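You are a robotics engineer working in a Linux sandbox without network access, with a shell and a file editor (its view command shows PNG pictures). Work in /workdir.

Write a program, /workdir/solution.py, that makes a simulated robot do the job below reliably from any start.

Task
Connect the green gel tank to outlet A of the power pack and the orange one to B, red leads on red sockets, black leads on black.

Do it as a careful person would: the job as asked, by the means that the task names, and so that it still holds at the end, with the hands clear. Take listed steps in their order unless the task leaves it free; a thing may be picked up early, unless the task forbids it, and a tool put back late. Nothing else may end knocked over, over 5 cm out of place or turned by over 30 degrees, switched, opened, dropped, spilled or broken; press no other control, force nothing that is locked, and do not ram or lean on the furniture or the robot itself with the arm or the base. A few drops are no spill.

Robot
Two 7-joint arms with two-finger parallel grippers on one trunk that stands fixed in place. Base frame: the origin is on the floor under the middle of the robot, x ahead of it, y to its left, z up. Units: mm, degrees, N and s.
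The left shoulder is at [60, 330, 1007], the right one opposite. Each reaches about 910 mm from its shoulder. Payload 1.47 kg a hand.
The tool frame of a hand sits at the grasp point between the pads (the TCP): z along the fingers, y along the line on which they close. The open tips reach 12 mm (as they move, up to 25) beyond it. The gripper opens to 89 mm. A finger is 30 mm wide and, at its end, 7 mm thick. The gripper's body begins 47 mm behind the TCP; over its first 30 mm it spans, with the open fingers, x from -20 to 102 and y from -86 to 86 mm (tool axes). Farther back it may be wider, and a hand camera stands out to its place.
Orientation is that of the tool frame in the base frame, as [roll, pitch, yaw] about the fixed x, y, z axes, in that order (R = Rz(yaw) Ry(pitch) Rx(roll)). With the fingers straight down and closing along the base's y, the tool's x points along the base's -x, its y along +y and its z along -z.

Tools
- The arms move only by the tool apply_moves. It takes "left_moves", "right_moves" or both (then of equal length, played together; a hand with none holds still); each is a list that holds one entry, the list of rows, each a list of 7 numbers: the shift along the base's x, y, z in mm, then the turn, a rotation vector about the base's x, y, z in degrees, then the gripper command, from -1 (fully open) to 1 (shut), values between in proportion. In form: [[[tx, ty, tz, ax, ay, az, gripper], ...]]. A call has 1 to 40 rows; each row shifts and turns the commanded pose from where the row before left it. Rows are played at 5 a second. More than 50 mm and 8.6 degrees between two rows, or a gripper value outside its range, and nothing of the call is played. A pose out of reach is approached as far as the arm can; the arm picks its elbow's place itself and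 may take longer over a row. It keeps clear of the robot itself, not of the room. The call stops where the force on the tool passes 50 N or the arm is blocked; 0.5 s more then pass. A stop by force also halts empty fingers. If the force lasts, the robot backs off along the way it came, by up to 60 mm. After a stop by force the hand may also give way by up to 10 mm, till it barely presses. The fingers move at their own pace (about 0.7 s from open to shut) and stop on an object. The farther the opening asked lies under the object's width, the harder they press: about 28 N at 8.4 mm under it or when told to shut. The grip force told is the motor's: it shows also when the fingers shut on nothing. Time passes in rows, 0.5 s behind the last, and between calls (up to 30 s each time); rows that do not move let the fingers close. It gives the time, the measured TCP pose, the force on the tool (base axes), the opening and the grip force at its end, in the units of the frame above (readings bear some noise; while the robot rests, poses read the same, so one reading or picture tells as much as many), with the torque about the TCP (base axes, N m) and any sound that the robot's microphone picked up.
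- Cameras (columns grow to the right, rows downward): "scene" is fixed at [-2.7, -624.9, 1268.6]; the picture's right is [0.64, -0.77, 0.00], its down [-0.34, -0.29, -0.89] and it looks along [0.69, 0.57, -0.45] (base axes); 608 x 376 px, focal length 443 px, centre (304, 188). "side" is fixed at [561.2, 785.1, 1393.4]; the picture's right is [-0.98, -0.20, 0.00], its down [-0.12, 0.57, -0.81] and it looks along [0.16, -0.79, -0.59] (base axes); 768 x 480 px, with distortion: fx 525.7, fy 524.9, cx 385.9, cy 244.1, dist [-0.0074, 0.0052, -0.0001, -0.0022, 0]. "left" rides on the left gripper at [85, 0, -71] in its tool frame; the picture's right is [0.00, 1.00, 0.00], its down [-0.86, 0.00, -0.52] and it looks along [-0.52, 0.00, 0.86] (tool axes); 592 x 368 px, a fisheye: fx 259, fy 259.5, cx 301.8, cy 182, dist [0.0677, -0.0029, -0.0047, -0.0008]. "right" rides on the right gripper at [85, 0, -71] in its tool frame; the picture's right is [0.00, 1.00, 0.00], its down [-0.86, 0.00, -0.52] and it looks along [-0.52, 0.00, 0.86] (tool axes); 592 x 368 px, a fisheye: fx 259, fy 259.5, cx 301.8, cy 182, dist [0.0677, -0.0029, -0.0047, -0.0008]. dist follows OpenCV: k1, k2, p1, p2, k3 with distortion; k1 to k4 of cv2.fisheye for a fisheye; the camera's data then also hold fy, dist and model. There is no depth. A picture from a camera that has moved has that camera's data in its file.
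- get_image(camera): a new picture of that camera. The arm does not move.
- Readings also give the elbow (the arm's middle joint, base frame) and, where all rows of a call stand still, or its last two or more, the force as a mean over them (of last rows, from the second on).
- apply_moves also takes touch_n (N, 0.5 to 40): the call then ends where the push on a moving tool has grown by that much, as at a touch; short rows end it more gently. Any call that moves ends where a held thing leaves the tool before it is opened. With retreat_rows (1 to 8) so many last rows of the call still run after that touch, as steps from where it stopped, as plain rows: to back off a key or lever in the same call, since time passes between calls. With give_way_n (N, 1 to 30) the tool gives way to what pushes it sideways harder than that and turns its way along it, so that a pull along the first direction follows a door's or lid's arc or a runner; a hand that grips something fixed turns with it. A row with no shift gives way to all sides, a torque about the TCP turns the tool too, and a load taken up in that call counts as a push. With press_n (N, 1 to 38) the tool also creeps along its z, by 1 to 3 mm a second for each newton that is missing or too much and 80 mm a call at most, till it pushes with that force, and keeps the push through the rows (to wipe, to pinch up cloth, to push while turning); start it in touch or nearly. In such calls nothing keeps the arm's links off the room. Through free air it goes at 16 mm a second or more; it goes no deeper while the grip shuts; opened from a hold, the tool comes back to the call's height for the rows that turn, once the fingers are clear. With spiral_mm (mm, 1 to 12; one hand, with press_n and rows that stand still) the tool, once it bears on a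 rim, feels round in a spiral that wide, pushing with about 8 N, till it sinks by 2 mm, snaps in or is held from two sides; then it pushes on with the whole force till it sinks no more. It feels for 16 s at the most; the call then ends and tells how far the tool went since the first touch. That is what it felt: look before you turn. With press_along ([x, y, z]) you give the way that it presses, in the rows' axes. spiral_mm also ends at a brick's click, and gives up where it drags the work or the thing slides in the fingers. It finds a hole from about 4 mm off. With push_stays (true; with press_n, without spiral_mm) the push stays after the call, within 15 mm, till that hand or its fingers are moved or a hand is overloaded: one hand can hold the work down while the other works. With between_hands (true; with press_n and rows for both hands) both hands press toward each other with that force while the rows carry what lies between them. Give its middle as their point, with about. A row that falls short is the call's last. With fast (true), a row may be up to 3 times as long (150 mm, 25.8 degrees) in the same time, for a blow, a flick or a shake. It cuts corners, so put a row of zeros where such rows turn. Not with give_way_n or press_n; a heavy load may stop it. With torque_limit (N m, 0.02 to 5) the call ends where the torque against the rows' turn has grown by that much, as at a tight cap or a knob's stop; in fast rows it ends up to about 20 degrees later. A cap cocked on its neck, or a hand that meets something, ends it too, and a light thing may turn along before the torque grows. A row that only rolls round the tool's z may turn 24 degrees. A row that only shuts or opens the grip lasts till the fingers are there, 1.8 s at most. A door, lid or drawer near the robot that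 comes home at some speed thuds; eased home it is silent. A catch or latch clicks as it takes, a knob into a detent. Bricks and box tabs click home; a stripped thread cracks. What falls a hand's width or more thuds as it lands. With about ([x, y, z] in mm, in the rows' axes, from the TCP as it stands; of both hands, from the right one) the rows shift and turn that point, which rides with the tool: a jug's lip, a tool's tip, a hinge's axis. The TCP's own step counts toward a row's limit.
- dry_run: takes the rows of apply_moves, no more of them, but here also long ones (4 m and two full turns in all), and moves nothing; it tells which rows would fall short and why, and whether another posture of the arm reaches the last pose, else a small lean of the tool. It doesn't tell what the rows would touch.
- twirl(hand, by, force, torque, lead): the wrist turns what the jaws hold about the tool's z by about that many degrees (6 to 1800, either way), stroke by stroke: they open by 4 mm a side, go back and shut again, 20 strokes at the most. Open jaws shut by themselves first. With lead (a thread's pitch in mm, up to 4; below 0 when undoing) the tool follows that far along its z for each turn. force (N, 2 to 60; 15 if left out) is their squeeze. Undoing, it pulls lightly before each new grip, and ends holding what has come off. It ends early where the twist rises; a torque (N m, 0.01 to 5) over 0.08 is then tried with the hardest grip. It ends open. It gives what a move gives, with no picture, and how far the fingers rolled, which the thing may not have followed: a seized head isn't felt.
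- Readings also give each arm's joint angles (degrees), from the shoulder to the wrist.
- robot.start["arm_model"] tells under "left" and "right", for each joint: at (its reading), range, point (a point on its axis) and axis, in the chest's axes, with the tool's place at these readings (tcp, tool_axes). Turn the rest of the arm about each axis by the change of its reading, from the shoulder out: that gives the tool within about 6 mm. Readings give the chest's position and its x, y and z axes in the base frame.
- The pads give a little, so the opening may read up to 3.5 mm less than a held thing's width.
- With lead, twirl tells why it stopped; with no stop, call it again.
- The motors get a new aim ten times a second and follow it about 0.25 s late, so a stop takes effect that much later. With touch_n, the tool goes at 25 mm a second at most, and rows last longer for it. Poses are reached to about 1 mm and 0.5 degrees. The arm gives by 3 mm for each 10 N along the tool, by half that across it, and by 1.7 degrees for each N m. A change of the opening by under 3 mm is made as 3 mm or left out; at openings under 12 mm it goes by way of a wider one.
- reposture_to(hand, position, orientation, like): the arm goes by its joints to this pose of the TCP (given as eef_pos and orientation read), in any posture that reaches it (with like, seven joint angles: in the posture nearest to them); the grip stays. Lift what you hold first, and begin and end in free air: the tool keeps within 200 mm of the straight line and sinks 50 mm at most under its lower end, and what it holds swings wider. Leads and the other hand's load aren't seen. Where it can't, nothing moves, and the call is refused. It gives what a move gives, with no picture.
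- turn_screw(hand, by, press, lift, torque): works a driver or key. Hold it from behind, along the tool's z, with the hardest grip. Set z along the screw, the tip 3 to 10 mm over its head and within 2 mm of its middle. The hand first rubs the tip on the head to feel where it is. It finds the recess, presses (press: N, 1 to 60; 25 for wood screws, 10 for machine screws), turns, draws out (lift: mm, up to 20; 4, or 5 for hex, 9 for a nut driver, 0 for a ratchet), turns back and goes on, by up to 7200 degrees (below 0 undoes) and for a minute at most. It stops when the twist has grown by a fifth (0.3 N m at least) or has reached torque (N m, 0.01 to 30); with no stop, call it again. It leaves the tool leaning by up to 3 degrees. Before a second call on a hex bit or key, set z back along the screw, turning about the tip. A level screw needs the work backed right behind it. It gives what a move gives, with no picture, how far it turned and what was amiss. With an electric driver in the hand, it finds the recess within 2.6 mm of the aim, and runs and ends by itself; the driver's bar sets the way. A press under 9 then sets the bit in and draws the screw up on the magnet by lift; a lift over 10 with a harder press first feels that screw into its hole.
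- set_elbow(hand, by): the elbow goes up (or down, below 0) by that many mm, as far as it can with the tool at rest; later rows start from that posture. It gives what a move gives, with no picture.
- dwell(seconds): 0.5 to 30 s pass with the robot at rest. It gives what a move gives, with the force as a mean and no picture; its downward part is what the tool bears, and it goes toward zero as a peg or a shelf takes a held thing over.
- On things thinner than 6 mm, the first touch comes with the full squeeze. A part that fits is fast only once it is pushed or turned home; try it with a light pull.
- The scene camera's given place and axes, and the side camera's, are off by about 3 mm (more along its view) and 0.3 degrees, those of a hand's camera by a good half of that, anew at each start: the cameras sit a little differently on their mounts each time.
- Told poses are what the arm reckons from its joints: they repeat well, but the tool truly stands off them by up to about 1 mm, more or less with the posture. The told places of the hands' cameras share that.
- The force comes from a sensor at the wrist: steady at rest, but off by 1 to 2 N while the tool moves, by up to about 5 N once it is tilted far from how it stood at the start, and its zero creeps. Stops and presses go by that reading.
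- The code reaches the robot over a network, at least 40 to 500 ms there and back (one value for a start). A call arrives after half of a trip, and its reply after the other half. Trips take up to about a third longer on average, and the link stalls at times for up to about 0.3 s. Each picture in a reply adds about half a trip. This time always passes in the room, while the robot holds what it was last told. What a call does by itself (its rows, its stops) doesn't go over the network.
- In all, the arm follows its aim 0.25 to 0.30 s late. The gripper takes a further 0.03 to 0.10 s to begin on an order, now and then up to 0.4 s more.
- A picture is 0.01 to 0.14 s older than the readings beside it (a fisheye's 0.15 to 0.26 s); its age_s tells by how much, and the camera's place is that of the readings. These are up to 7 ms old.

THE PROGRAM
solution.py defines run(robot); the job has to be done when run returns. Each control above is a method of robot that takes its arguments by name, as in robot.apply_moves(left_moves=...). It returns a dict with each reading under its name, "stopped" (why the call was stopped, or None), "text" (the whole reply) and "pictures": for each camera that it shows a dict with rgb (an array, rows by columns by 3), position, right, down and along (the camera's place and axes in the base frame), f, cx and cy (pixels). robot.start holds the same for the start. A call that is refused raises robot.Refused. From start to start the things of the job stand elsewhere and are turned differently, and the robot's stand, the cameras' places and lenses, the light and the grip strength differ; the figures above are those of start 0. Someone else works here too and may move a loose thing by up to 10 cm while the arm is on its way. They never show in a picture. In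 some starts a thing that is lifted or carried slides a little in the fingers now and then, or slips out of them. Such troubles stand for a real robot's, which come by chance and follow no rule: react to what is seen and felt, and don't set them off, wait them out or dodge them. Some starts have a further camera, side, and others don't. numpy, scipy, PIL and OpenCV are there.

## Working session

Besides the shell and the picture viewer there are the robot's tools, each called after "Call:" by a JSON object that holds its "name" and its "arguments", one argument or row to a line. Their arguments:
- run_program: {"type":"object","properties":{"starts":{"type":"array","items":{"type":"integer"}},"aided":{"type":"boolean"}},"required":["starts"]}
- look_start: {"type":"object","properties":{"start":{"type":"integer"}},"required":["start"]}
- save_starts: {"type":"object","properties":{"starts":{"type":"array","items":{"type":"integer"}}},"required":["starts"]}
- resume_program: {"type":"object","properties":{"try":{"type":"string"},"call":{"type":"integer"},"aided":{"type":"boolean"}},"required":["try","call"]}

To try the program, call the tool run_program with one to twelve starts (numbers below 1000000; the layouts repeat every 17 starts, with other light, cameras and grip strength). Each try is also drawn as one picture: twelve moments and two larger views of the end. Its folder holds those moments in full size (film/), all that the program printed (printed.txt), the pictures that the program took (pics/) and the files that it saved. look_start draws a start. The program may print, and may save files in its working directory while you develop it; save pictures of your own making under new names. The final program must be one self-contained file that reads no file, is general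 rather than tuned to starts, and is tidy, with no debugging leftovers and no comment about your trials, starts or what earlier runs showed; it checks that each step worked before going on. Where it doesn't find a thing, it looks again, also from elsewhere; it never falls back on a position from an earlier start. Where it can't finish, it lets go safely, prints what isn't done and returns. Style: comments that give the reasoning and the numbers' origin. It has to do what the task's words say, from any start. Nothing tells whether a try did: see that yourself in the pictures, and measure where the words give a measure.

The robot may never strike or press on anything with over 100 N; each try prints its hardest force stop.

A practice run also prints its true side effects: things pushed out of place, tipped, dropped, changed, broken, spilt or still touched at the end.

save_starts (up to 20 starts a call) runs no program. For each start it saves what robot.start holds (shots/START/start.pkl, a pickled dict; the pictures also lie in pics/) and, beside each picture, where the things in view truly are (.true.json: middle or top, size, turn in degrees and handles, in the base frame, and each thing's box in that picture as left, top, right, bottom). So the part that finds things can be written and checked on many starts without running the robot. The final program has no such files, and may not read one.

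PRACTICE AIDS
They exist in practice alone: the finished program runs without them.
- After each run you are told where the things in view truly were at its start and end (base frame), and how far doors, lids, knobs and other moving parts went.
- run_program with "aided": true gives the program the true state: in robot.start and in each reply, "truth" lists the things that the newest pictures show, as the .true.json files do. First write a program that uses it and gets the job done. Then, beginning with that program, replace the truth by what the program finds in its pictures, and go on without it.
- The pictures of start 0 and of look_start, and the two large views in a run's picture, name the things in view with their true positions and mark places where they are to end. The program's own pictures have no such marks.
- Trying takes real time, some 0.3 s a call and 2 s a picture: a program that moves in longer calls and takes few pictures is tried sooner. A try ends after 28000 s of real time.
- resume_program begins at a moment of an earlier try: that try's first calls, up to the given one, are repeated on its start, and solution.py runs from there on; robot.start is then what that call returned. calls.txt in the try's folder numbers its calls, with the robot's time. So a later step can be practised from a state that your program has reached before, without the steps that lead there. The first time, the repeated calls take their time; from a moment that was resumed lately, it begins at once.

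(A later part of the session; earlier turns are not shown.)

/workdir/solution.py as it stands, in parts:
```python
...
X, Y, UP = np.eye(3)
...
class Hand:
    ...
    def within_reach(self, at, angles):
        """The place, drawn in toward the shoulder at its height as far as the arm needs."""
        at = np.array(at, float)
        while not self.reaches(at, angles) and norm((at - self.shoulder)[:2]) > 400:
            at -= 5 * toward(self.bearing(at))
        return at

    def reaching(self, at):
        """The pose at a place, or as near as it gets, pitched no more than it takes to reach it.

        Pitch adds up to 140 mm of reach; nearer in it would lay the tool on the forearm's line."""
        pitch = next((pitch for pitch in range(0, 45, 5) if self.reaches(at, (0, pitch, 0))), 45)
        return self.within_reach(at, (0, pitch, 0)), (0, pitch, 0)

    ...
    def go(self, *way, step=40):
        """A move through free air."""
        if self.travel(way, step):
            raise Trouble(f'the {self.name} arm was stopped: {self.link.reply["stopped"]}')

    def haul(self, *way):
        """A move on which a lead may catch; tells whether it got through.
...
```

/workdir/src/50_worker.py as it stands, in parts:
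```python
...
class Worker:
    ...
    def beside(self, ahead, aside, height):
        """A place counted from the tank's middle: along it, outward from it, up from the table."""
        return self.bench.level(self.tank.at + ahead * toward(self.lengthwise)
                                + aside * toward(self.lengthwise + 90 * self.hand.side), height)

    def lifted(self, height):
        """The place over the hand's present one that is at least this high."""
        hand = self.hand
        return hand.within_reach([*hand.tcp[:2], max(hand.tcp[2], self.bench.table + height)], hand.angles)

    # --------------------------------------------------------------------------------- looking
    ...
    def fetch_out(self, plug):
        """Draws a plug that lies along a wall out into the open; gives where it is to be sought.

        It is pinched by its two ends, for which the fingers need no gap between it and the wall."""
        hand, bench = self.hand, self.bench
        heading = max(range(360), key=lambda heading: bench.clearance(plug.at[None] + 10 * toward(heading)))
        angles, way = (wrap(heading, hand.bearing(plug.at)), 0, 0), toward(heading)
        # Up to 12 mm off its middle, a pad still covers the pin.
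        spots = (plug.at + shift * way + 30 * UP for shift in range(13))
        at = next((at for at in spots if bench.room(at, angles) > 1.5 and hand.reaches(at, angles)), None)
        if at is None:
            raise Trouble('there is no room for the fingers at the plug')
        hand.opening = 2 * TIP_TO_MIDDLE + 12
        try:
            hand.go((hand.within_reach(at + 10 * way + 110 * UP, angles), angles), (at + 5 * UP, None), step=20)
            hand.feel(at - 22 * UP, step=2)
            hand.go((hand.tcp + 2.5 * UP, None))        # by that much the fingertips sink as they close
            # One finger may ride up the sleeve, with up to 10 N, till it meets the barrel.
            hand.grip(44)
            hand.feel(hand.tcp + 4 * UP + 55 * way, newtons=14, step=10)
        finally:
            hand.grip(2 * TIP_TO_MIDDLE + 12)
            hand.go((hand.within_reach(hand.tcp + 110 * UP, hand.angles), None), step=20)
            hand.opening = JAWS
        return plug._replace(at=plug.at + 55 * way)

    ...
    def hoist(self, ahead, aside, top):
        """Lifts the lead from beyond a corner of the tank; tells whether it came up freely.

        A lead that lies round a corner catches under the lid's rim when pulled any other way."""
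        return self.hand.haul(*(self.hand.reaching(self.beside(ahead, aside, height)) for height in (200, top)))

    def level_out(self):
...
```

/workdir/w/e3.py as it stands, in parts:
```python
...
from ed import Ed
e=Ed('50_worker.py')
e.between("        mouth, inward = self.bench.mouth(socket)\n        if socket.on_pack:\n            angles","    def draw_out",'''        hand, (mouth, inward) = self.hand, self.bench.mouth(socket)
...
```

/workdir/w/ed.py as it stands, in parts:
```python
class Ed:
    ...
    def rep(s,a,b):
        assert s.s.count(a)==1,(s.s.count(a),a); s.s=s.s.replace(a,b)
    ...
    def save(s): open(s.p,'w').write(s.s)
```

```bash
cd /workdir && cat > w/e1.py <<'EOF'
import sys;sys.path.insert(0,'w')
from ed import Ed
e=Ed('50_worker.py')
e.rep('''            hand.go((hand.within_reach(at + 10 * way + 110 * UP, angles), angles), (at + 5 * UP, None), step=20)
''','''            above = hand.within_reach(at + 10 * way + 110 * UP, angles)
            hand.go((above, angles), (at + 5 * UP, None), step=20)
''')
e.rep('''        return self.hand.haul(*(self.hand.reaching(self.beside(ahead, aside, height)) for height in (200, top)))
''','''        hand = self.hand
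        return hand.haul(*(hand.reaching(self.beside(ahead, aside, height)) for height in (200, top)))
''')
e.save()
EOF
python3 w/e1.py; ./mk.sh final; rm -rf w/src_066; cp -r src w/src_066; diff <(cat w/src_064/*.py) solution.py; md5sum solution.py; python3 -c "import solution; print(solution.run)"; rm -rf __pycache__
```

```text
1575 solution.py
949,952c949,954
<     def look_down(self, plug):
<         """A view from above a plug, and the plug as that view shows it."""
<         for _ in range(2):
<             top = self.view_plug(plug, 0, 115)
---
>     def look_down(self, plug, again=True):
>         """A view from above a plug, and the plug as that view shows it.
> 
>         A plug that hangs by its cable hides its pin from that side, so the hand then turns round."""
>         for turn in (0, 180):
>             top = self.view_plug(plug._replace(heading=plug.heading + turn), 0, 115)
955,960c957,961
<             if not seen:
<                 raise Trouble('the plug is not where it was seen')
<             guess, plug = plug, same_plug(seen, plug.at)
<             if norm(plug.at - guess.at) < 25:
<                 break
<         return top, plug
---
>             if seen:
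>                 found = same_plug(seen, plug.at)
>                 off_centre = norm(found.at - plug.at) > 25
>                 return self.look_down(found, again=False) if again and off_centre else (top, found)
>         raise Trouble('the plug is not where it was seen')
1061c1062,1063
<             hand.go((hand.within_reach(at + 10 * way + 110 * UP, angles), angles), (at + 5 * UP, None), step=20)
---
>             above = hand.within_reach(at + 10 * way + 110 * UP, angles)
>             hand.go((above, angles), (at + 5 * UP, None), step=20)
1211c1213,1214
<         return self.hand.haul(*(self.hand.reaching(self.beside(ahead, aside, height)) for height in (200, top)))
---
>         hand = self.hand
>         return hand.haul(*(hand.reaching(self.beside(ahead, aside, height)) for height in (200, top)))
0e5e0046976ca379b0c3564f86c0889a  solution.py
<function run at 0x7f760d532480>
```

Call:
{"name": "run_program", "arguments": {
  "starts": [238000,238001,238002,238004,238005,238006,238007,238008,238011,238012,238014,238016],
  "aided": false
}}

```text
start 238000: the program ran to its end; ended at 967 s after 427 calls; force stops 0; side effects: none; picture: runs/066_start238000/film.png
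truly, at the start (base frame, mm): red lead middle [707.0, 269.0, 743.0]; red banana plug middle [556.0, 248.0, 746.0], turned -91.0 degrees; red banana plug middle [557.0, 293.0, 746.0], turned -91.0 degrees; black lead middle [784.0, 311.0, 742.0]; black banana plug middle [630.0, 289.0, 746.0], turned -91.0 degrees; black banana plug middle [631.0, 335.0, 746.0], turned -91.0 degrees; black lead middle [717.0, -321.0, 742.0]; black banana plug middle [563.0, -309.0, 746.0], turned -86.0 degrees; black banana plug middle [566.0, -353.0, 746.0], turned -86.0 degrees; red lead middle [731.0, -494.0, 731.0]; red banana plug middle [594.0, -429.0, 746.0], turned -111.0 degrees; red banana plug middle [579.0, -471.0, 746.0], turned -110.0 degrees; electrophoresis tank middle [662.0, -201.0, 780.0], turned 179.0 degrees
truly, at the end (base frame, mm): red lead middle [617.0, 121.0, 815.0]; red banana plug middle [595.0, 159.0, 834.0], turned -130.0 degrees; red banana plug middle [632.0, 3.0, 780.0], turned 94.0 degrees; black lead middle [630.0, 164.0, 808.0]; black banana plug middle [745.0, 155.0, 834.0], turned -151.0 degrees; black banana plug middle [629.0, 45.0, 780.0], turned -86.0 degrees; black lead middle [622.0, -190.0, 806.0]; black banana plug middle [737.0, -202.0, 834.0], turned -39.0 degrees; black banana plug middle [636.0, -49.0, 780.0], turned -86.0 degrees; red lead middle [561.0, -208.0, 797.0]; red banana plug middle [638.0, -91.0, 780.0], turned 94.0 degrees; red banana plug middle [587.0, -199.0, 834.0], turned 31.0 degrees; electrophoresis tank middle [662.0, -201.0, 780.0], turned 179.0 degrees; electrophoresis tank middle [670.0, 157.0, 780.0], turned 178.0 degrees; gel power pack middle [722.0, -17.0, 787.0], turned -86.0 degrees
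truly, parts that move: tip box lid turns from 0 (shut) to 110 (open) degrees: -0 at the start, -0 to -0 on the way, -0 at the end
All eight plugs are in.

start 238001: the program ran to its end; ended at 1041 s after 509 calls; force stops 0; side effects: none; picture: runs/066_start238001/film.png
truly, at the start (base frame, mm): red lead middle [764.0, 190.0, 742.0]; red banana plug middle [613.0, 156.0, 746.0], turned -86.0 degrees; red banana plug middle [610.0, 201.0, 746.0], turned -86.0 degrees; black lead middle [811.0, 375.0, 742.0]; black banana plug middle [667.0, 317.0, 746.0], turned -76.0 degrees; black banana plug middle [657.0, 361.0, 746.0], turned -76.0 degrees; black lead middle [754.0, -416.0, 743.0]; black banana plug middle [600.0, -409.0, 746.0], turned -88.0 degrees; black banana plug middle [605.0, -451.0, 746.0], turned -78.0 degrees; red lead middle [814.0, -428.0, 745.0]; red banana plug middle [683.0, -505.0, 746.0], turned -55.0 degrees; red banana plug middle [706.0, -541.0, 746.0], turned -48.0 degrees; electrophoresis tank middle [678.0, 60.0, 780.0], turned 174.0 degrees; electrophoresis tank middle [676.0, -319.0, 780.0], turned -179.0 degrees
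truly, at the end (base frame, mm): red lead middle [595.0, 35.0, 818.0]; red banana plug middle [604.0, 67.0, 834.0], turned -124.0 degrees; red banana plug middle [638.0, -103.0, 780.0], turned 89.0 degrees; black lead middle [651.0, 38.0, 814.0]; black banana plug middle [638.0, -61.0, 780.0], turned 89.0 degrees; black banana plug middle [753.0, 52.0, 834.0], turned -143.0 degrees; black lead middle [698.0, -278.0, 807.0]; black banana plug middle [751.0, -317.0, 834.0], turned -55.0 degrees; black banana plug middle [637.0, -155.0, 780.0], turned 89.0 degrees; red lead middle [627.0, -283.0, 815.0]; red banana plug middle [601.0, -320.0, 834.0], turned 166.0 degrees; red banana plug middle [636.0, -197.0, 780.0], turned 89.0 degrees; electrophoresis tank middle [678.0, 60.0, 780.0], turned 174.0 degrees; electrophoresis tank middle [676.0, -319.0, 780.0], turned -179.0 degrees; gel power pack middle [725.0, -131.0, 787.0], turned -91.0 degrees
truly, parts that move: tip box lid turns from 0 (shut) to 110 (open) degrees: -0 at the start, -0 to -0 on the way, -0 at the end
red socket of the orange tank: the plug sits badly in the fingers
All eight plugs are in.

start 238002: the program ran to its end; ended at 1071 s after 456 calls; force stops 0; side effects: none; picture: runs/066_start238002/film.png
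truly, at the start (base frame, mm): red lead middle [787.0, 304.0, 743.0]; red banana plug middle [637.0, 260.0, 746.0], turned -83.0 degrees; red banana plug middle [636.0, 300.0, 746.0], turned -87.0 degrees; black lead middle [728.0, 312.0, 744.0]; black banana plug middle [575.0, 343.0, 746.0], turned -112.0 degrees; black banana plug middle [593.0, 387.0, 746.0], turned -110.0 degrees; black lead middle [777.0, -348.0, 742.0]; black banana plug middle [640.0, -276.0, 746.0], turned -109.0 degrees; black banana plug middle [625.0, -318.0, 746.0], turned -109.0 degrees; red lead middle [710.0, -502.0, 727.0]; red banana plug middle [588.0, -416.0, 746.0], turned -121.0 degrees; red banana plug middle [565.0, -455.0, 746.0], turned -121.0 degrees; electrophoresis tank middle [666.0, -187.0, 780.0], turned -179.0 degrees
truly, at the end (base frame, mm): red lead middle [597.0, 133.0, 816.0]; red banana plug middle [596.0, 155.0, 834.0], turned -156.0 degrees; red banana plug middle [638.0, 9.0, 780.0], turned 93.0 degrees; black lead middle [617.0, 144.0, 827.0]; black banana plug middle [745.0, 159.0, 834.0], turned 10.0 degrees; black banana plug middle [636.0, 51.0, 780.0], turned 92.0 degrees; black lead middle [653.0, -164.0, 813.0]; black banana plug middle [741.0, -185.0, 834.0], turned -54.0 degrees; black banana plug middle [640.0, -43.0, 780.0], turned -87.0 degrees; red lead middle [577.0, -201.0, 788.0]; red banana plug middle [642.0, -85.0, 780.0], turned 92.0 degrees; red banana plug middle [591.0, -189.0, 834.0], turned 32.0 degrees; electrophoresis tank middle [666.0, -187.0, 780.0], turned -179.0 degrees; electrophoresis tank middle [670.0, 157.0, 780.0], turned -179.0 degrees; gel power pack middle [727.0, -13.0, 787.0], turned -88.0 degrees
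All eight plugs are in.

start 238004: the program ran to its end; ended at 958 s after 454 calls; force stops 0; side effects: none; picture: runs/066_start238004/film.png
truly, at the start (base frame, mm): red lead middle [704.0, 297.0, 742.0]; red banana plug middle [551.0, 274.0, 746.0], turned -90.0 degrees; red banana plug middle [551.0, 319.0, 746.0], turned -90.0 degrees; black lead middle [791.0, 406.0, 742.0]; black banana plug middle [645.0, 355.0, 746.0], turned -79.0 degrees; black banana plug middle [637.0, 399.0, 746.0], turned -79.0 degrees; black lead middle [814.0, -291.0, 742.0]; black banana plug middle [663.0, -325.0, 746.0], turned -69.0 degrees; black banana plug middle [679.0, -367.0, 746.0], turned -69.0 degrees; red lead middle [726.0, -394.0, 742.0]; red banana plug middle [570.0, -388.0, 746.0], turned -60.0 degrees; red banana plug middle [592.0, -427.0, 746.0], turned -60.0 degrees; electrophoresis tank middle [657.0, 166.0, 780.0], turned 178.0 degrees; electrophoresis tank middle [662.0, -198.0, 780.0], turned -175.0 degrees; gel power pack middle [731.0, -18.0, 787.0], turned -89.0 degrees
truly, at the end (base frame, mm): red lead middle [540.0, 113.0, 781.0]; red banana plug middle [643.0, 6.0, 780.0], turned 91.0 degrees; red banana plug middle [582.0, 168.0, 834.0], turned -144.0 degrees; black lead middle [631.0, 160.0, 812.0]; black banana plug middle [642.0, 48.0, 780.0], turned 91.0 degrees; black banana plug middle [732.0, 164.0, 834.0], turned -144.0 degrees; black lead middle [653.0, -170.0, 813.0]; black banana plug middle [737.0, -192.0, 834.0], turned -37.0 degrees; black banana plug middle [644.0, -46.0, 780.0], turned -88.0 degrees; red lead middle [583.0, -207.0, 788.0]; red banana plug middle [644.0, -88.0, 780.0],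 turned 91.0 degrees; red banana plug middle [588.0, -205.0, 834.0], turned -26.0 degrees; electrophoresis tank middle [657.0, 166.0, 780.0], turned 178.0 degrees; electrophoresis tank middle [662.0, -198.0, 780.0], turned -175.0 degrees; gel power pack middle [731.0, -18.0, 787.0], turned -89.0 degrees
truly, parts that move: tip box lid turns from 0 (shut) to 110 (open) degrees: -0 at the start, -0 to -0 on the way, -0 at the end
All eight plugs are in.

start 238005: the program ran to its end; ended at 1016 s after 437 calls; force stops 0; side effects: none; picture: runs/066_start238005/film.png
truly, at the start (base frame, mm): red lead middle [709.0, 306.0, 742.0]; red banana plug middle [567.0, 258.0, 746.0], turned -70.0 degrees; red banana plug middle [552.0, 300.0, 746.0], turned -70.0 degrees; black lead middle [793.0, 403.0, 742.0]; black banana plug middle [651.0, 341.0, 746.0], turned -75.0 degrees; black banana plug middle [639.0, 385.0, 746.0], turned -75.0 degrees; black lead middle [815.0, -323.0, 742.0]; black banana plug middle [661.0, -329.0, 746.0], turned -79.0 degrees; black banana plug middle [669.0, -373.0, 746.0], turned -79.0 degrees; red lead middle [727.0, -418.0, 742.0]; red banana plug middle [572.0, -412.0, 746.0], turned -84.0 degrees; red banana plug middle [577.0, -457.0, 746.0], turned -84.0 degrees; electrophoresis tank middle [667.0, 163.0, 780.0], turned 179.0 degrees; electrophoresis tank middle [665.0, -205.0, 780.0], turned 180.0 degrees; gel power pack middle [725.0, -16.0, 787.0], turned -94.0 degrees
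truly, at the end (base frame, mm): red lead middle [596.0, 142.0, 813.0]; red banana plug middle [592.0, 164.0, 834.0], turned -131.0 degrees; red banana plug middle [638.0, 16.0, 780.0], turned 87.0 degrees; black lead middle [638.0, 167.0, 815.0]; black banana plug middle [641.0, 57.0, 780.0], turned 87.0 degrees; black banana plug middle [742.0, 162.0, 834.0], turned -144.0 degrees; black lead middle [652.0, -167.0, 808.0]; black banana plug middle [740.0, -205.0, 834.0], turned -42.0 degrees; black banana plug middle [635.0, -36.0, 780.0], turned -93.0 degrees; red lead middle [542.0, -171.0, 776.0]; red banana plug middle [633.0, -78.0, 780.0], turned 87.0 degrees; red banana plug middle [590.0, -205.0, 834.0], turned -37.0 degrees; electrophoresis tank middle [665.0, -205.0, 780.0], turned 180.0 degrees; electrophoresis tank middle [667.0, 163.0, 780.0], turned 179.0 degrees; gel power pack middle [725.0, -16.0, 787.0], turned -94.0 degrees
truly, parts that move: tip box lid turns from 0 (shut) to 110 (open) degrees: -0 at the start, -0 to -0 on the way, -0 at the end
All eight plugs are in.

start 238006: the program ran to its end; ended at 1011 s after 459 calls; force stops 0; side effects: none; picture: runs/066_start238006/film.png
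truly, at the start (base frame, mm): red lead middle [703.0, 311.0, 742.0]; red banana plug middle [554.0, 269.0, 746.0], turned -82.0 degrees; red banana plug middle [548.0, 313.0, 746.0], turned -82.0 degrees; black lead middle [788.0, 391.0, 742.0]; black banana plug middle [634.0, 399.0, 746.0], turned -101.0 degrees; black banana plug middle [642.0, 443.0, 746.0], turned -101.0 degrees; black lead middle [797.0, -291.0, 744.0]; black banana plug middle [642.0, -279.0, 746.0], turned -87.0 degrees; black banana plug middle [647.0, -325.0, 746.0], turned -82.0 degrees; red lead middle [796.0, -349.0, 742.0]; red banana plug middle [644.0, -385.0, 746.0], turned -82.0 degrees; red banana plug middle [665.0, -423.0, 746.0], turned -70.0 degrees; electrophoresis tank middle [671.0, 156.0, 780.0], turned 175.0 degrees; gel power pack middle [731.0, -24.0, 787.0], turned -87.0 degrees
truly, at the end (base frame, mm): red lead middle [556.0, 110.0, 782.0]; red banana plug middle [642.0, -3.0, 780.0], turned 93.0 degrees; red banana plug middle [597.0, 162.0, 834.0], turned -142.0 degrees; black lead middle [638.0, 150.0, 810.0]; black banana plug middle [640.0, 39.0, 780.0], turned 93.0 degrees; black banana plug middle [746.0, 150.0, 834.0], turned -145.0 degrees; black lead middle [654.0, -177.0, 815.0]; black banana plug middle [740.0, -195.0, 834.0], turned -62.0 degrees; black banana plug middle [645.0, -55.0, 780.0], turned -87.0 degrees; red lead middle [591.0, -211.0, 788.0]; red banana plug middle [647.0, -97.0, 780.0], turned 93.0 degrees; red banana plug middle [590.0, -197.0, 834.0], turned -33.0 degrees; electrophoresis tank middle [671.0, 156.0, 780.0], turned 175.0 degrees; electrophoresis tank middle [665.0, -196.0, 780.0], turned -179.0 degrees; gel power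 pack middle [731.0, -24.0, 787.0], turned -87.0 degrees
truly, parts that move: tip box lid turns from 0 (shut) to 110 (open) degrees: -0 at the start, -0 to -0 on the way, -0 at the end
All eight plugs are in.

start 238007: the program ran to its end; ended at 930 s after 448 calls; force stops 0; side effects: none; picture: runs/066_start238007/film.png
truly, at the start (base frame, mm): red lead middle [716.0, 362.0, 742.0]; red banana plug middle [561.0, 368.0, 746.0], turned -100.0 degrees; red banana plug middle [569.0, 412.0, 746.0], turned -100.0 degrees; black lead middle [752.0, 507.0, 742.0]; black banana plug middle [600.0, 475.0, 746.0], turned -86.0 degrees; black banana plug middle [598.0, 520.0, 746.0], turned -86.0 degrees; black lead middle [714.0, -197.0, 742.0]; black banana plug middle [560.0, -198.0, 746.0], turned -81.0 degrees; black banana plug middle [566.0, -242.0, 746.0], turned -81.0 degrees; red lead middle [794.0, -348.0, 742.0]; red banana plug middle [641.0, -325.0, 746.0], turned -91.0 degrees; red banana plug middle [640.0, -370.0, 746.0], turned -91.0 degrees; electrophoresis tank middle [662.0, -108.0, 780.0], turned -177.0 degrees; gel power pack middle [728.0, 71.0, 787.0], turned -91.0 degrees; electrophoresis tank middle [646.0, 256.0, 780.0], turned 179.0 degrees
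truly, at the end (base frame, mm): red lead middle [579.0, 230.0, 819.0]; red banana plug middle [572.0, 257.0, 834.0], turned -141.0 degrees; red banana plug middle [641.0, 99.0, 780.0], turned 88.0 degrees; black lead middle [621.0, 250.0, 822.0]; black banana plug middle [642.0, 141.0, 780.0], turned 89.0 degrees; black banana plug middle [721.0, 255.0, 834.0], turned -139.0 degrees; black lead middle [646.0, -83.0, 813.0]; black banana plug middle [736.0, -104.0, 834.0], turned -57.0 degrees; black banana plug middle [639.0, 47.0, 780.0], turned -91.0 degrees; red lead middle [584.0, -116.0, 790.0]; red banana plug middle [638.0, 5.0, 780.0], turned 88.0 degrees; red banana plug middle [587.0, -112.0, 834.0], turned -26.0 degrees; electrophoresis tank middle [646.0, 256.0, 780.0], turned 179.0 degrees; electrophoresis tank middle [662.0, -108.0, 780.0], turned -177.0 degrees; gel power pack middle [728.0, 71.0, 787.0], turned -91.0 degrees
truly, parts that move: tip box lid turns from 0 (shut) to 110 (open) degrees: -0 at the start, -0 to -0 on the way, -0 at the end
All eight plugs are in.

start 238008: the program ran to its end; ended at 1365 s after 647 calls; force stops 0; side effects: none; picture: runs/066_start238008/film.png
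truly, at the start (base frame, mm): red lead middle [719.0, 261.0, 742.0]; red banana plug middle [565.0, 272.0, 746.0], turned -102.0 degrees; red banana plug middle [575.0, 316.0, 746.0], turned -102.0 degrees; black lead middle [754.0, 325.0, 742.0]; black banana plug middle [606.0, 367.0, 746.0], turned -114.0 degrees; black banana plug middle [624.0, 408.0, 746.0], turned -114.0 degrees; black lead middle [766.0, -288.0, 743.0]; black banana plug middle [613.0, -307.0, 746.0], turned -74.0 degrees; black banana plug middle [625.0, -351.0, 746.0], turned -74.0 degrees; red lead middle [719.0, -368.0, 742.0]; red banana plug middle [569.0, -405.0, 746.0], turned -68.0 degrees; red banana plug middle [586.0, -447.0, 746.0], turned -68.0 degrees; electrophoresis tank middle [643.0, 170.0, 781.0], turned -175.0 degrees; electrophoresis tank middle [659.0, -206.0, 781.0], turned 175.0 degrees; gel power pack middle [725.0, -20.0, 787.0], turned -90.0 degrees
truly, at the end (base frame, mm): red lead middle [621.0, 86.0, 788.0]; red banana plug middle [637.0, 6.0, 780.0], turned -90.0 degrees; red banana plug middle [569.0, 163.0, 834.0], turned -137.0 degrees; black lead middle [613.0, 174.0, 811.0]; black banana plug middle [719.0, 174.0, 834.0], turned -138.0 degrees; black banana plug middle [637.0, 48.0, 780.0], turned -90.0 degrees; black lead middle [718.0, -137.0, 785.0]; black banana plug middle [734.0, -212.0, 834.0], turned -54.0 degrees; black banana plug middle [637.0, -46.0, 780.0], turned 90.0 degrees; red lead middle [521.0, -167.0, 796.0]; red banana plug middle [637.0, -88.0, 780.0], turned -91.0 degrees; red banana plug middle [584.0, -198.0, 834.0], turned -34.0 degrees; electrophoresis tank middle [644.0, 169.0, 780.0], turned -176.0 degrees; electrophoresis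 tank middle [659.0, -205.0, 780.0], turned 175.0 degrees; gel power pack middle [725.0, -20.0, 787.0], turned -90.0 degrees
truly, parts that move: tip box lid turns from 0 (shut) to 110 (open) degrees: -0 at the start, -0 to -0 on the way, -0 at the end
black socket of outlet B: the lead caught on the way to the pack
All eight plugs are in.

start 238011: the program ran to its end; ended at 1100 s after 482 calls; force stops 1, the hardest at 50 N; side effects: none; picture: runs/066_start238011/film.png
truly, at the start (base frame, mm): red lead middle [805.0, 341.0, 743.0]; red banana plug middle [668.0, 271.0, 746.0], turned -69.0 degrees; red banana plug middle [652.0, 314.0, 746.0], turned -74.0 degrees; black lead middle [798.0, 404.0, 742.0]; black banana plug middle [646.0, 376.0, 746.0], turned -82.0 degrees; black banana plug middle [645.0, 421.0, 746.0], turned -89.0 degrees; black lead middle [812.0, -270.0, 742.0]; black banana plug middle [667.0, -323.0, 746.0], turned -62.0 degrees; black banana plug middle [688.0, -363.0, 746.0], turned -62.0 degrees; red lead middle [755.0, -431.0, 742.0]; red banana plug middle [606.0, -388.0, 746.0], turned -98.0 degrees; red banana plug middle [600.0, -432.0, 746.0], turned -98.0 degrees; electrophoresis tank middle [654.0, -207.0, 780.0], turned 174.0 degrees; electrophoresis tank middle [682.0, 159.0, 780.0], turned 175.0 degrees; gel power pack middle [718.0, -24.0, 787.0], turned -93.0 degrees
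truly, at the end (base frame, mm): red lead middle [591.0, 140.0, 808.0]; red banana plug middle [607.0, 165.0, 834.0], turned -120.0 degrees; red banana plug middle [632.0, 8.0, 780.0], turned 87.0 degrees; black lead middle [646.0, 155.0, 811.0]; black banana plug middle [634.0, 49.0, 780.0], turned 87.0 degrees; black banana plug middle [757.0, 153.0, 834.0], turned -140.0 degrees; black lead middle [649.0, -165.0, 807.0]; black banana plug middle [729.0, -215.0, 834.0], turned -41.0 degrees; black banana plug middle [629.0, -44.0, 780.0], turned 86.0 degrees; red lead middle [510.0, -170.0, 789.0]; red banana plug middle [626.0, -86.0, 780.0], turned -94.0 degrees; red banana plug middle [580.0, -198.0, 834.0], turned -34.0 degrees; electrophoresis tank middle [654.0, -207.0, 780.0], turned 174.0 degrees; electrophoresis tank middle [682.0, 159.0, 780.0], turned 175.0 degrees; gel power pack middle [718.0, -24.0, 787.0], turned -93.0 degrees
truly, parts that move: tip box lid turns from 0 (shut) to 110 (open) degrees: -0 at the start, -0 to -0 on the way, -0 at the end
All eight plugs are in.

start 238012: the program ran to its end; ended at 1084 s after 446 calls; force stops 0; side effects: none; picture: runs/066_start238012/film.png
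truly, at the start (base frame, mm): red lead middle [814.0, 358.0, 742.0]; red banana plug middle [687.0, 270.0, 746.0], turned -64.0 degrees; red banana plug middle [667.0, 311.0, 746.0], turned -64.0 degrees; black lead middle [705.0, 265.0, 742.0]; black banana plug middle [551.0, 250.0, 746.0], turned -93.0 degrees; black banana plug middle [553.0, 295.0, 746.0], turned -93.0 degrees; black lead middle [759.0, -318.0, 742.0]; black banana plug middle [605.0, -308.0, 746.0], turned -86.0 degrees; black banana plug middle [609.0, -352.0, 746.0], turned -86.0 degrees; red lead middle [799.0, -446.0, 742.0]; red banana plug middle [646.0, -417.0, 746.0], turned -92.0 degrees; red banana plug middle [645.0, -462.0, 746.0], turned -92.0 degrees
truly, at the end (base frame, mm): red lead middle [608.0, 123.0, 816.0]; red banana plug middle [590.0, 165.0, 834.0], turned 115.0 degrees; red banana plug middle [634.0, -2.0, 780.0], turned 97.0 degrees; black lead middle [679.0, 142.0, 813.0]; black banana plug middle [740.0, 165.0, 834.0], turned -123.0 degrees; black banana plug middle [629.0, 40.0, 780.0], turned 96.0 degrees; black lead middle [645.0, -194.0, 810.0]; black banana plug middle [762.0, -210.0, 834.0], turned -39.0 degrees; black banana plug middle [639.0, -53.0, 780.0], turned -84.0 degrees; red lead middle [538.0, -187.0, 797.0]; red banana plug middle [644.0, -95.0, 780.0], turned -84.0 degrees; red banana plug middle [612.0, -194.0, 834.0], turned -36.0 degrees; electrophoresis tank middle [665.0, 165.0, 780.0], turned -180.0 degrees; electrophoresis tank middle [687.0, -202.0, 780.0], turned 174.0 degrees; gel power pack middle [724.0, -18.0, 787.0], turned -84.0 degrees
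All eight plugs are in.

start 238014: the program ran to its end; ended at 1001 s after 452 calls; force stops 0; side effects: none; picture: runs/066_start238014/film.png
truly, at the start (base frame, mm): red lead middle [769.0, 236.0, 742.0]; red banana plug middle [616.0, 261.0, 746.0], turned -108.0 degrees; red banana plug middle [630.0, 304.0, 746.0], turned -108.0 degrees; black lead middle [757.0, 469.0, 742.0]; black banana plug middle [629.0, 382.0, 746.0], turned -64.0 degrees; black banana plug middle [609.0, 422.0, 746.0], turned -64.0 degrees; black lead middle [803.0, -320.0, 745.0]; black banana plug middle [643.0, -310.0, 746.0], turned -96.0 degrees; black banana plug middle [660.0, -346.0, 746.0], turned -86.0 degrees; red lead middle [767.0, -363.0, 743.0]; red banana plug middle [622.0, -409.0, 746.0], turned -75.0 degrees; red banana plug middle [636.0, -449.0, 746.0], turned -65.0 degrees; electrophoresis tank middle [659.0, 161.0, 781.0], turned -178.0 degrees; electrophoresis tank middle [686.0, -192.0, 780.0], turned -174.0 degrees; gel power pack middle [725.0, -13.0, 787.0], turned -91.0 degrees
truly, at the end (base frame, mm): red lead middle [614.0, 91.0, 799.0]; red banana plug middle [585.0, 159.0, 834.0], turned -126.0 degrees; red banana plug middle [637.0, 14.0, 780.0], turned 89.0 degrees; black lead middle [632.0, 168.0, 811.0]; black banana plug middle [638.0, 56.0, 780.0], turned 89.0 degrees; black banana plug middle [735.0, 161.0, 834.0], turned -144.0 degrees; black lead middle [708.0, -143.0, 794.0]; black banana plug middle [760.0, -185.0, 834.0], turned -16.0 degrees; black banana plug middle [637.0, -38.0, 780.0], turned 89.0 degrees; red lead middle [659.0, -147.0, 812.0]; red banana plug middle [636.0, -80.0, 780.0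], turned 89.0 degrees; red banana plug middle [611.0, -200.0, 834.0], turned -12.0 degrees; electrophoresis tank middle [660.0, 160.0, 780.0], turned -179.0 degrees; electrophoresis tank middle [686.0, -192.0, 780.0], turned -174.0 degrees; gel power pack middle [725.0, -13.0, 787.0], turned -91.0 degrees
truly, parts that move: tip box lid turns from 0 (shut) to 110 (open) degrees: -0 at the start, -0 to -0 on the way, -0 at the end
All eight plugs are in.

start 238016: the program ran to its end; ended at 1033 s after 483 calls; force stops 0; side effects: none; picture: runs/066_start238016/film.png
truly, at the start (base frame, mm): red lead middle [749.0, 405.0, 742.0]; red banana plug middle [625.0, 311.0, 746.0], turned -63.0 degrees; red banana plug middle [604.0, 352.0, 746.0], turned -63.0 degrees; black lead middle [804.0, 400.0, 744.0]; black banana plug middle [651.0, 463.0, 746.0], turned -120.0 degrees; black banana plug middle [699.0, 498.0, 746.0], turned -114.0 degrees; black lead middle [779.0, -225.0, 742.0]; black banana plug middle [627.0, -253.0, 746.0], turned -71.0 degrees; black banana plug middle [642.0, -296.0, 746.0], turned -71.0 degrees; red lead middle [743.0, -402.0, 742.0]; red banana plug middle [592.0, -365.0, 746.0], turned -95.0 degrees; red banana plug middle [588.0, -410.0, 746.0], turned -95.0 degrees; electrophoresis tank middle [664.0, -156.0, 781.0], turned -179.0 degrees; electrophoresis tank middle [679.0, 203.0, 780.0], turned 180.0 degrees; gel power pack middle [711.0, 21.0, 787.0], turned -97.0 degrees
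truly, at the end (base frame, mm): red lead middle [585.0, 185.0, 809.0]; red banana plug middle [605.0, 203.0, 834.0], turned -141.0 degrees; red banana plug middle [627.0, 57.0, 780.0], turned 84.0 degrees; black lead middle [650.0, 210.0, 812.0]; black banana plug middle [632.0, 98.0, 780.0], turned 84.0 degrees; black banana plug middle [754.0, 203.0, 834.0], turned -121.0 degrees; black lead middle [663.0, -49.0, 814.0]; black banana plug middle [740.0, -153.0, 834.0], turned -53.0 degrees; black banana plug middle [621.0, 5.0, 780.0], turned 83.0 degrees; red lead middle [535.0, -131.0, 777.0]; red banana plug middle [615.0, -36.0, 780.0], turned 84.0 degrees; red banana plug middle [590.0, -158.0, 834.0], turned -34.0 degrees; electrophoresis tank middle [665.0, -155.0, 780.0], turned -178.0 degrees; electrophoresis tank middle [679.0, 203.0, 780.0], turned 180.0 degrees; gel power pack middle [711.0, 21.0, 787.0], turned -97.0 degrees
truly, parts that move: tip box lid turns from 0 (shut) to 110 (open) degrees: -0 at the start, -0 to -0 on the way, -0 at the end; tip box lid turns from 0 (shut) to 110 (open) degrees: -0 at the start, -0 to -0 on the way, -0 at the end; tip box lid turns from 0 (shut) to 110 (open) degrees: -0 at the start, -0 to -0 on the way, -0 at the end
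All eight plugs are in.
```

```bash
cd /workdir; md5sum solution.py runs/066_start238011/solution.py; cat runs/066_start238011/printed.txt; awk '{$1="";$2="";$3="";print}' runs/066_start238011/calls.txt | sort | uniq -c | sort -rn | head -20; ls runs/066_start238011 runs/066_start238011/film; grep -h "push_stays" runs/06[35]_*/log.txt | sed 's/.*F \[\([^]]*\)\].*/\1/' | awk '{printf "%.0f ", sqrt($1*$1+$2*$2+$3*$3)}'
```

```text
0e5e0046976ca379b0c3564f86c0889a  solution.py
0e5e0046976ca379b0c3564f86c0889a  runs/066_start238011/solution.py
All eight plugs are in.
    412    apply_moves
     63    get_image
      4    reposture_to
      3    set_elbow
runs/066_start238011:
calls.txt
film
film.png
pics
printed.txt
solution.py

runs/066_start238011/film:
00_0s.png
01_50s.png
02_87s.png
03_126s.png
04_185s.png
05_263s.png
06_368s.png
07_519s.png
08_712s.png
09_833s.png
10_975s.png
11_1100s.png
29 29 24 24 27 27 27 26 28 27 27 26 27 26 28 27 25 25 28 29 27 26 26 26 27 25 26 26 27 25 29 28 27 
```

View /workdir/runs/066_start238011/film.png

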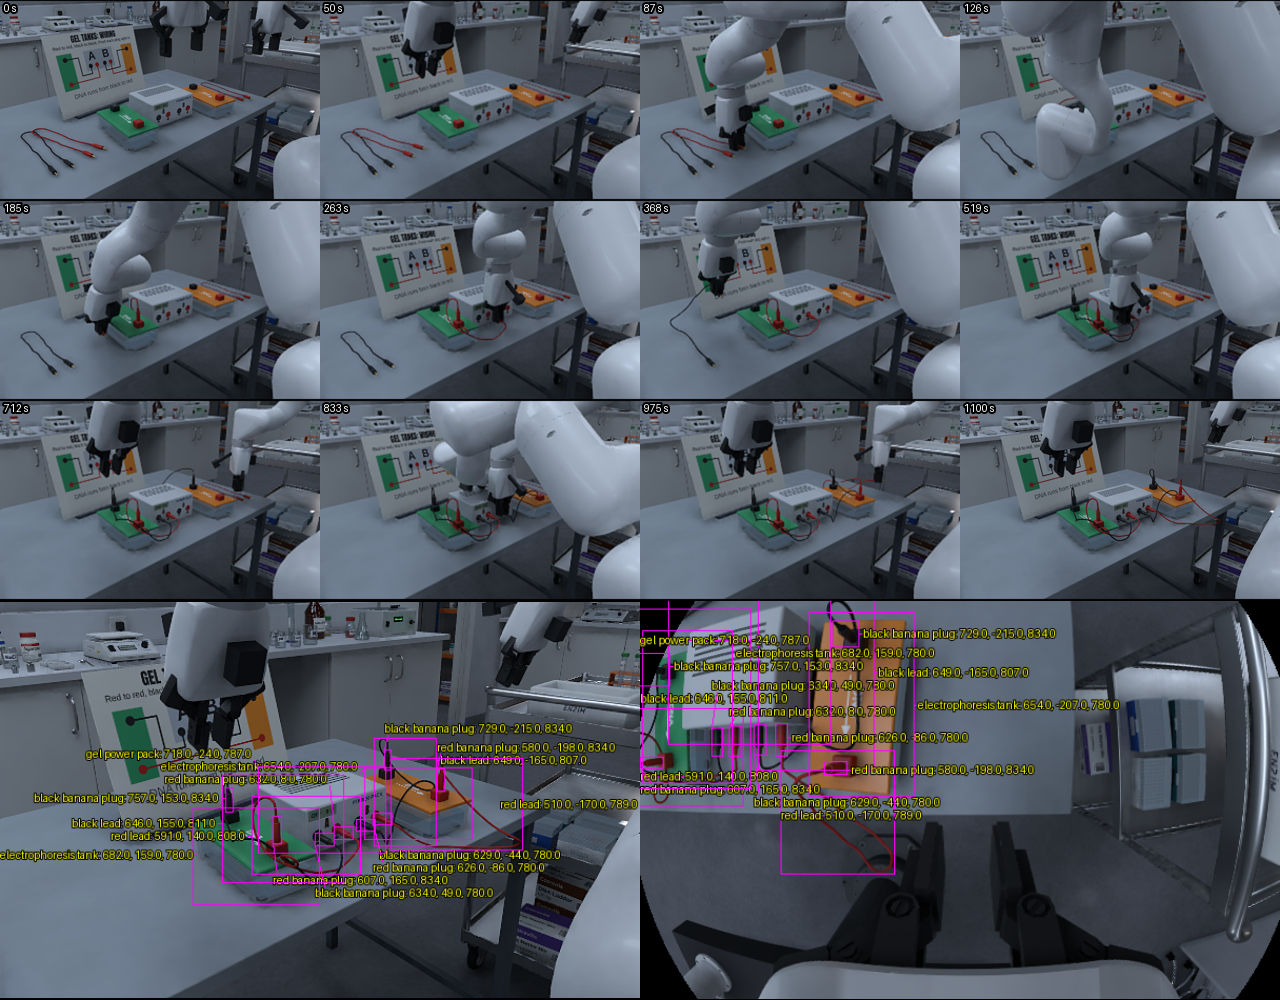

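```bash
cd /workdir && md5sum solution.py && cat src/*.py | md5sum && wc -l solution.py && python3 -m py_compile solution.py && echo compiled && grep -n -E "open\(|pickle|truth|imwrite|\.save\(|np\.load|json" solution.py | head; ls -d */ | head -30
```

```text
0e5e0046976ca379b0c3564f86c0889a  solution.py
0e5e0046976ca379b0c3564f86c0889a  -
1575 solution.py
compiled
__pycache__/
pics/
runs/
shots/
src/
start0/
w/
```

```bash
cd /workdir && ls runs | tail -30; ls runs | wc -l; for d in runs/066*; do echo "== $d"; ls $d | head -20; done 2>/dev/null | head -60
```

```text
063_start204005
063_start204007
063_start204008
063_start204011
063_start204016
064_start221000
064_start221001
064_start221002
064_start221003
064_start221006
064_start221008
064_start221009
064_start221010
064_start221012
064_start221013
064_start221014
064_start221015
065_start221002
066_start238000
066_start238001
066_start238002
066_start238004
066_start238005
066_start238006
066_start238007
066_start238008
066_start238011
066_start238012
066_start238014
066_start238016
214
== runs/066_start238000
calls.txt
film
film.png
pics
printed.txt
solution.py
== runs/066_start238001
calls.txt
film
film.png
pics
printed.txt
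solution.py
== runs/066_start238002
calls.txt
film
film.png
pics
printed.txt
solution.py
== runs/066_start238004
calls.txt
film
film.png
pics
printed.txt
solution.py
== runs/066_start238005
calls.txt
film
film.png
pics
printed.txt
solution.py
== runs/066_start238006
calls.txt
film
film.png
pics
printed.txt
solution.py
== runs/066_start238007
calls.txt
film
film.png
pics
printed.txt
solution.py
== runs/066_start238008
calls.txt
film
film.png
pics
printed.txt
solution.py
== runs/066_start238011
calls.txt
film
film.png
```

```bash
cd /workdir && for d in runs/066*; do echo "== $d $(md5sum < $d/solution.py | cut -c1-8)"; cat $d/printed.txt | head -12; done
```

```text
== runs/066_start238000 0e5e0046
All eight plugs are in.
== runs/066_start238001 0e5e0046
red socket of the orange tank: the plug sits badly in the fingers
All eight plugs are in.
== runs/066_start238002 0e5e0046
All eight plugs are in.
== runs/066_start238004 0e5e0046
All eight plugs are in.
== runs/066_start238005 0e5e0046
All eight plugs are in.
== runs/066_start238006 0e5e0046
All eight plugs are in.
== runs/066_start238007 0e5e0046
All eight plugs are in.
== runs/066_start238008 0e5e0046
black socket of outlet B: the lead caught on the way to the pack
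All eight plugs are in.
== runs/066_start238011 0e5e0046
All eight plugs are in.
== runs/066_start238012 0e5e0046
All eight plugs are in.
== runs/066_start238014 0e5e0046
All eight plugs are in.
== runs/066_start238016 0e5e0046
All eight plugs are in.
```

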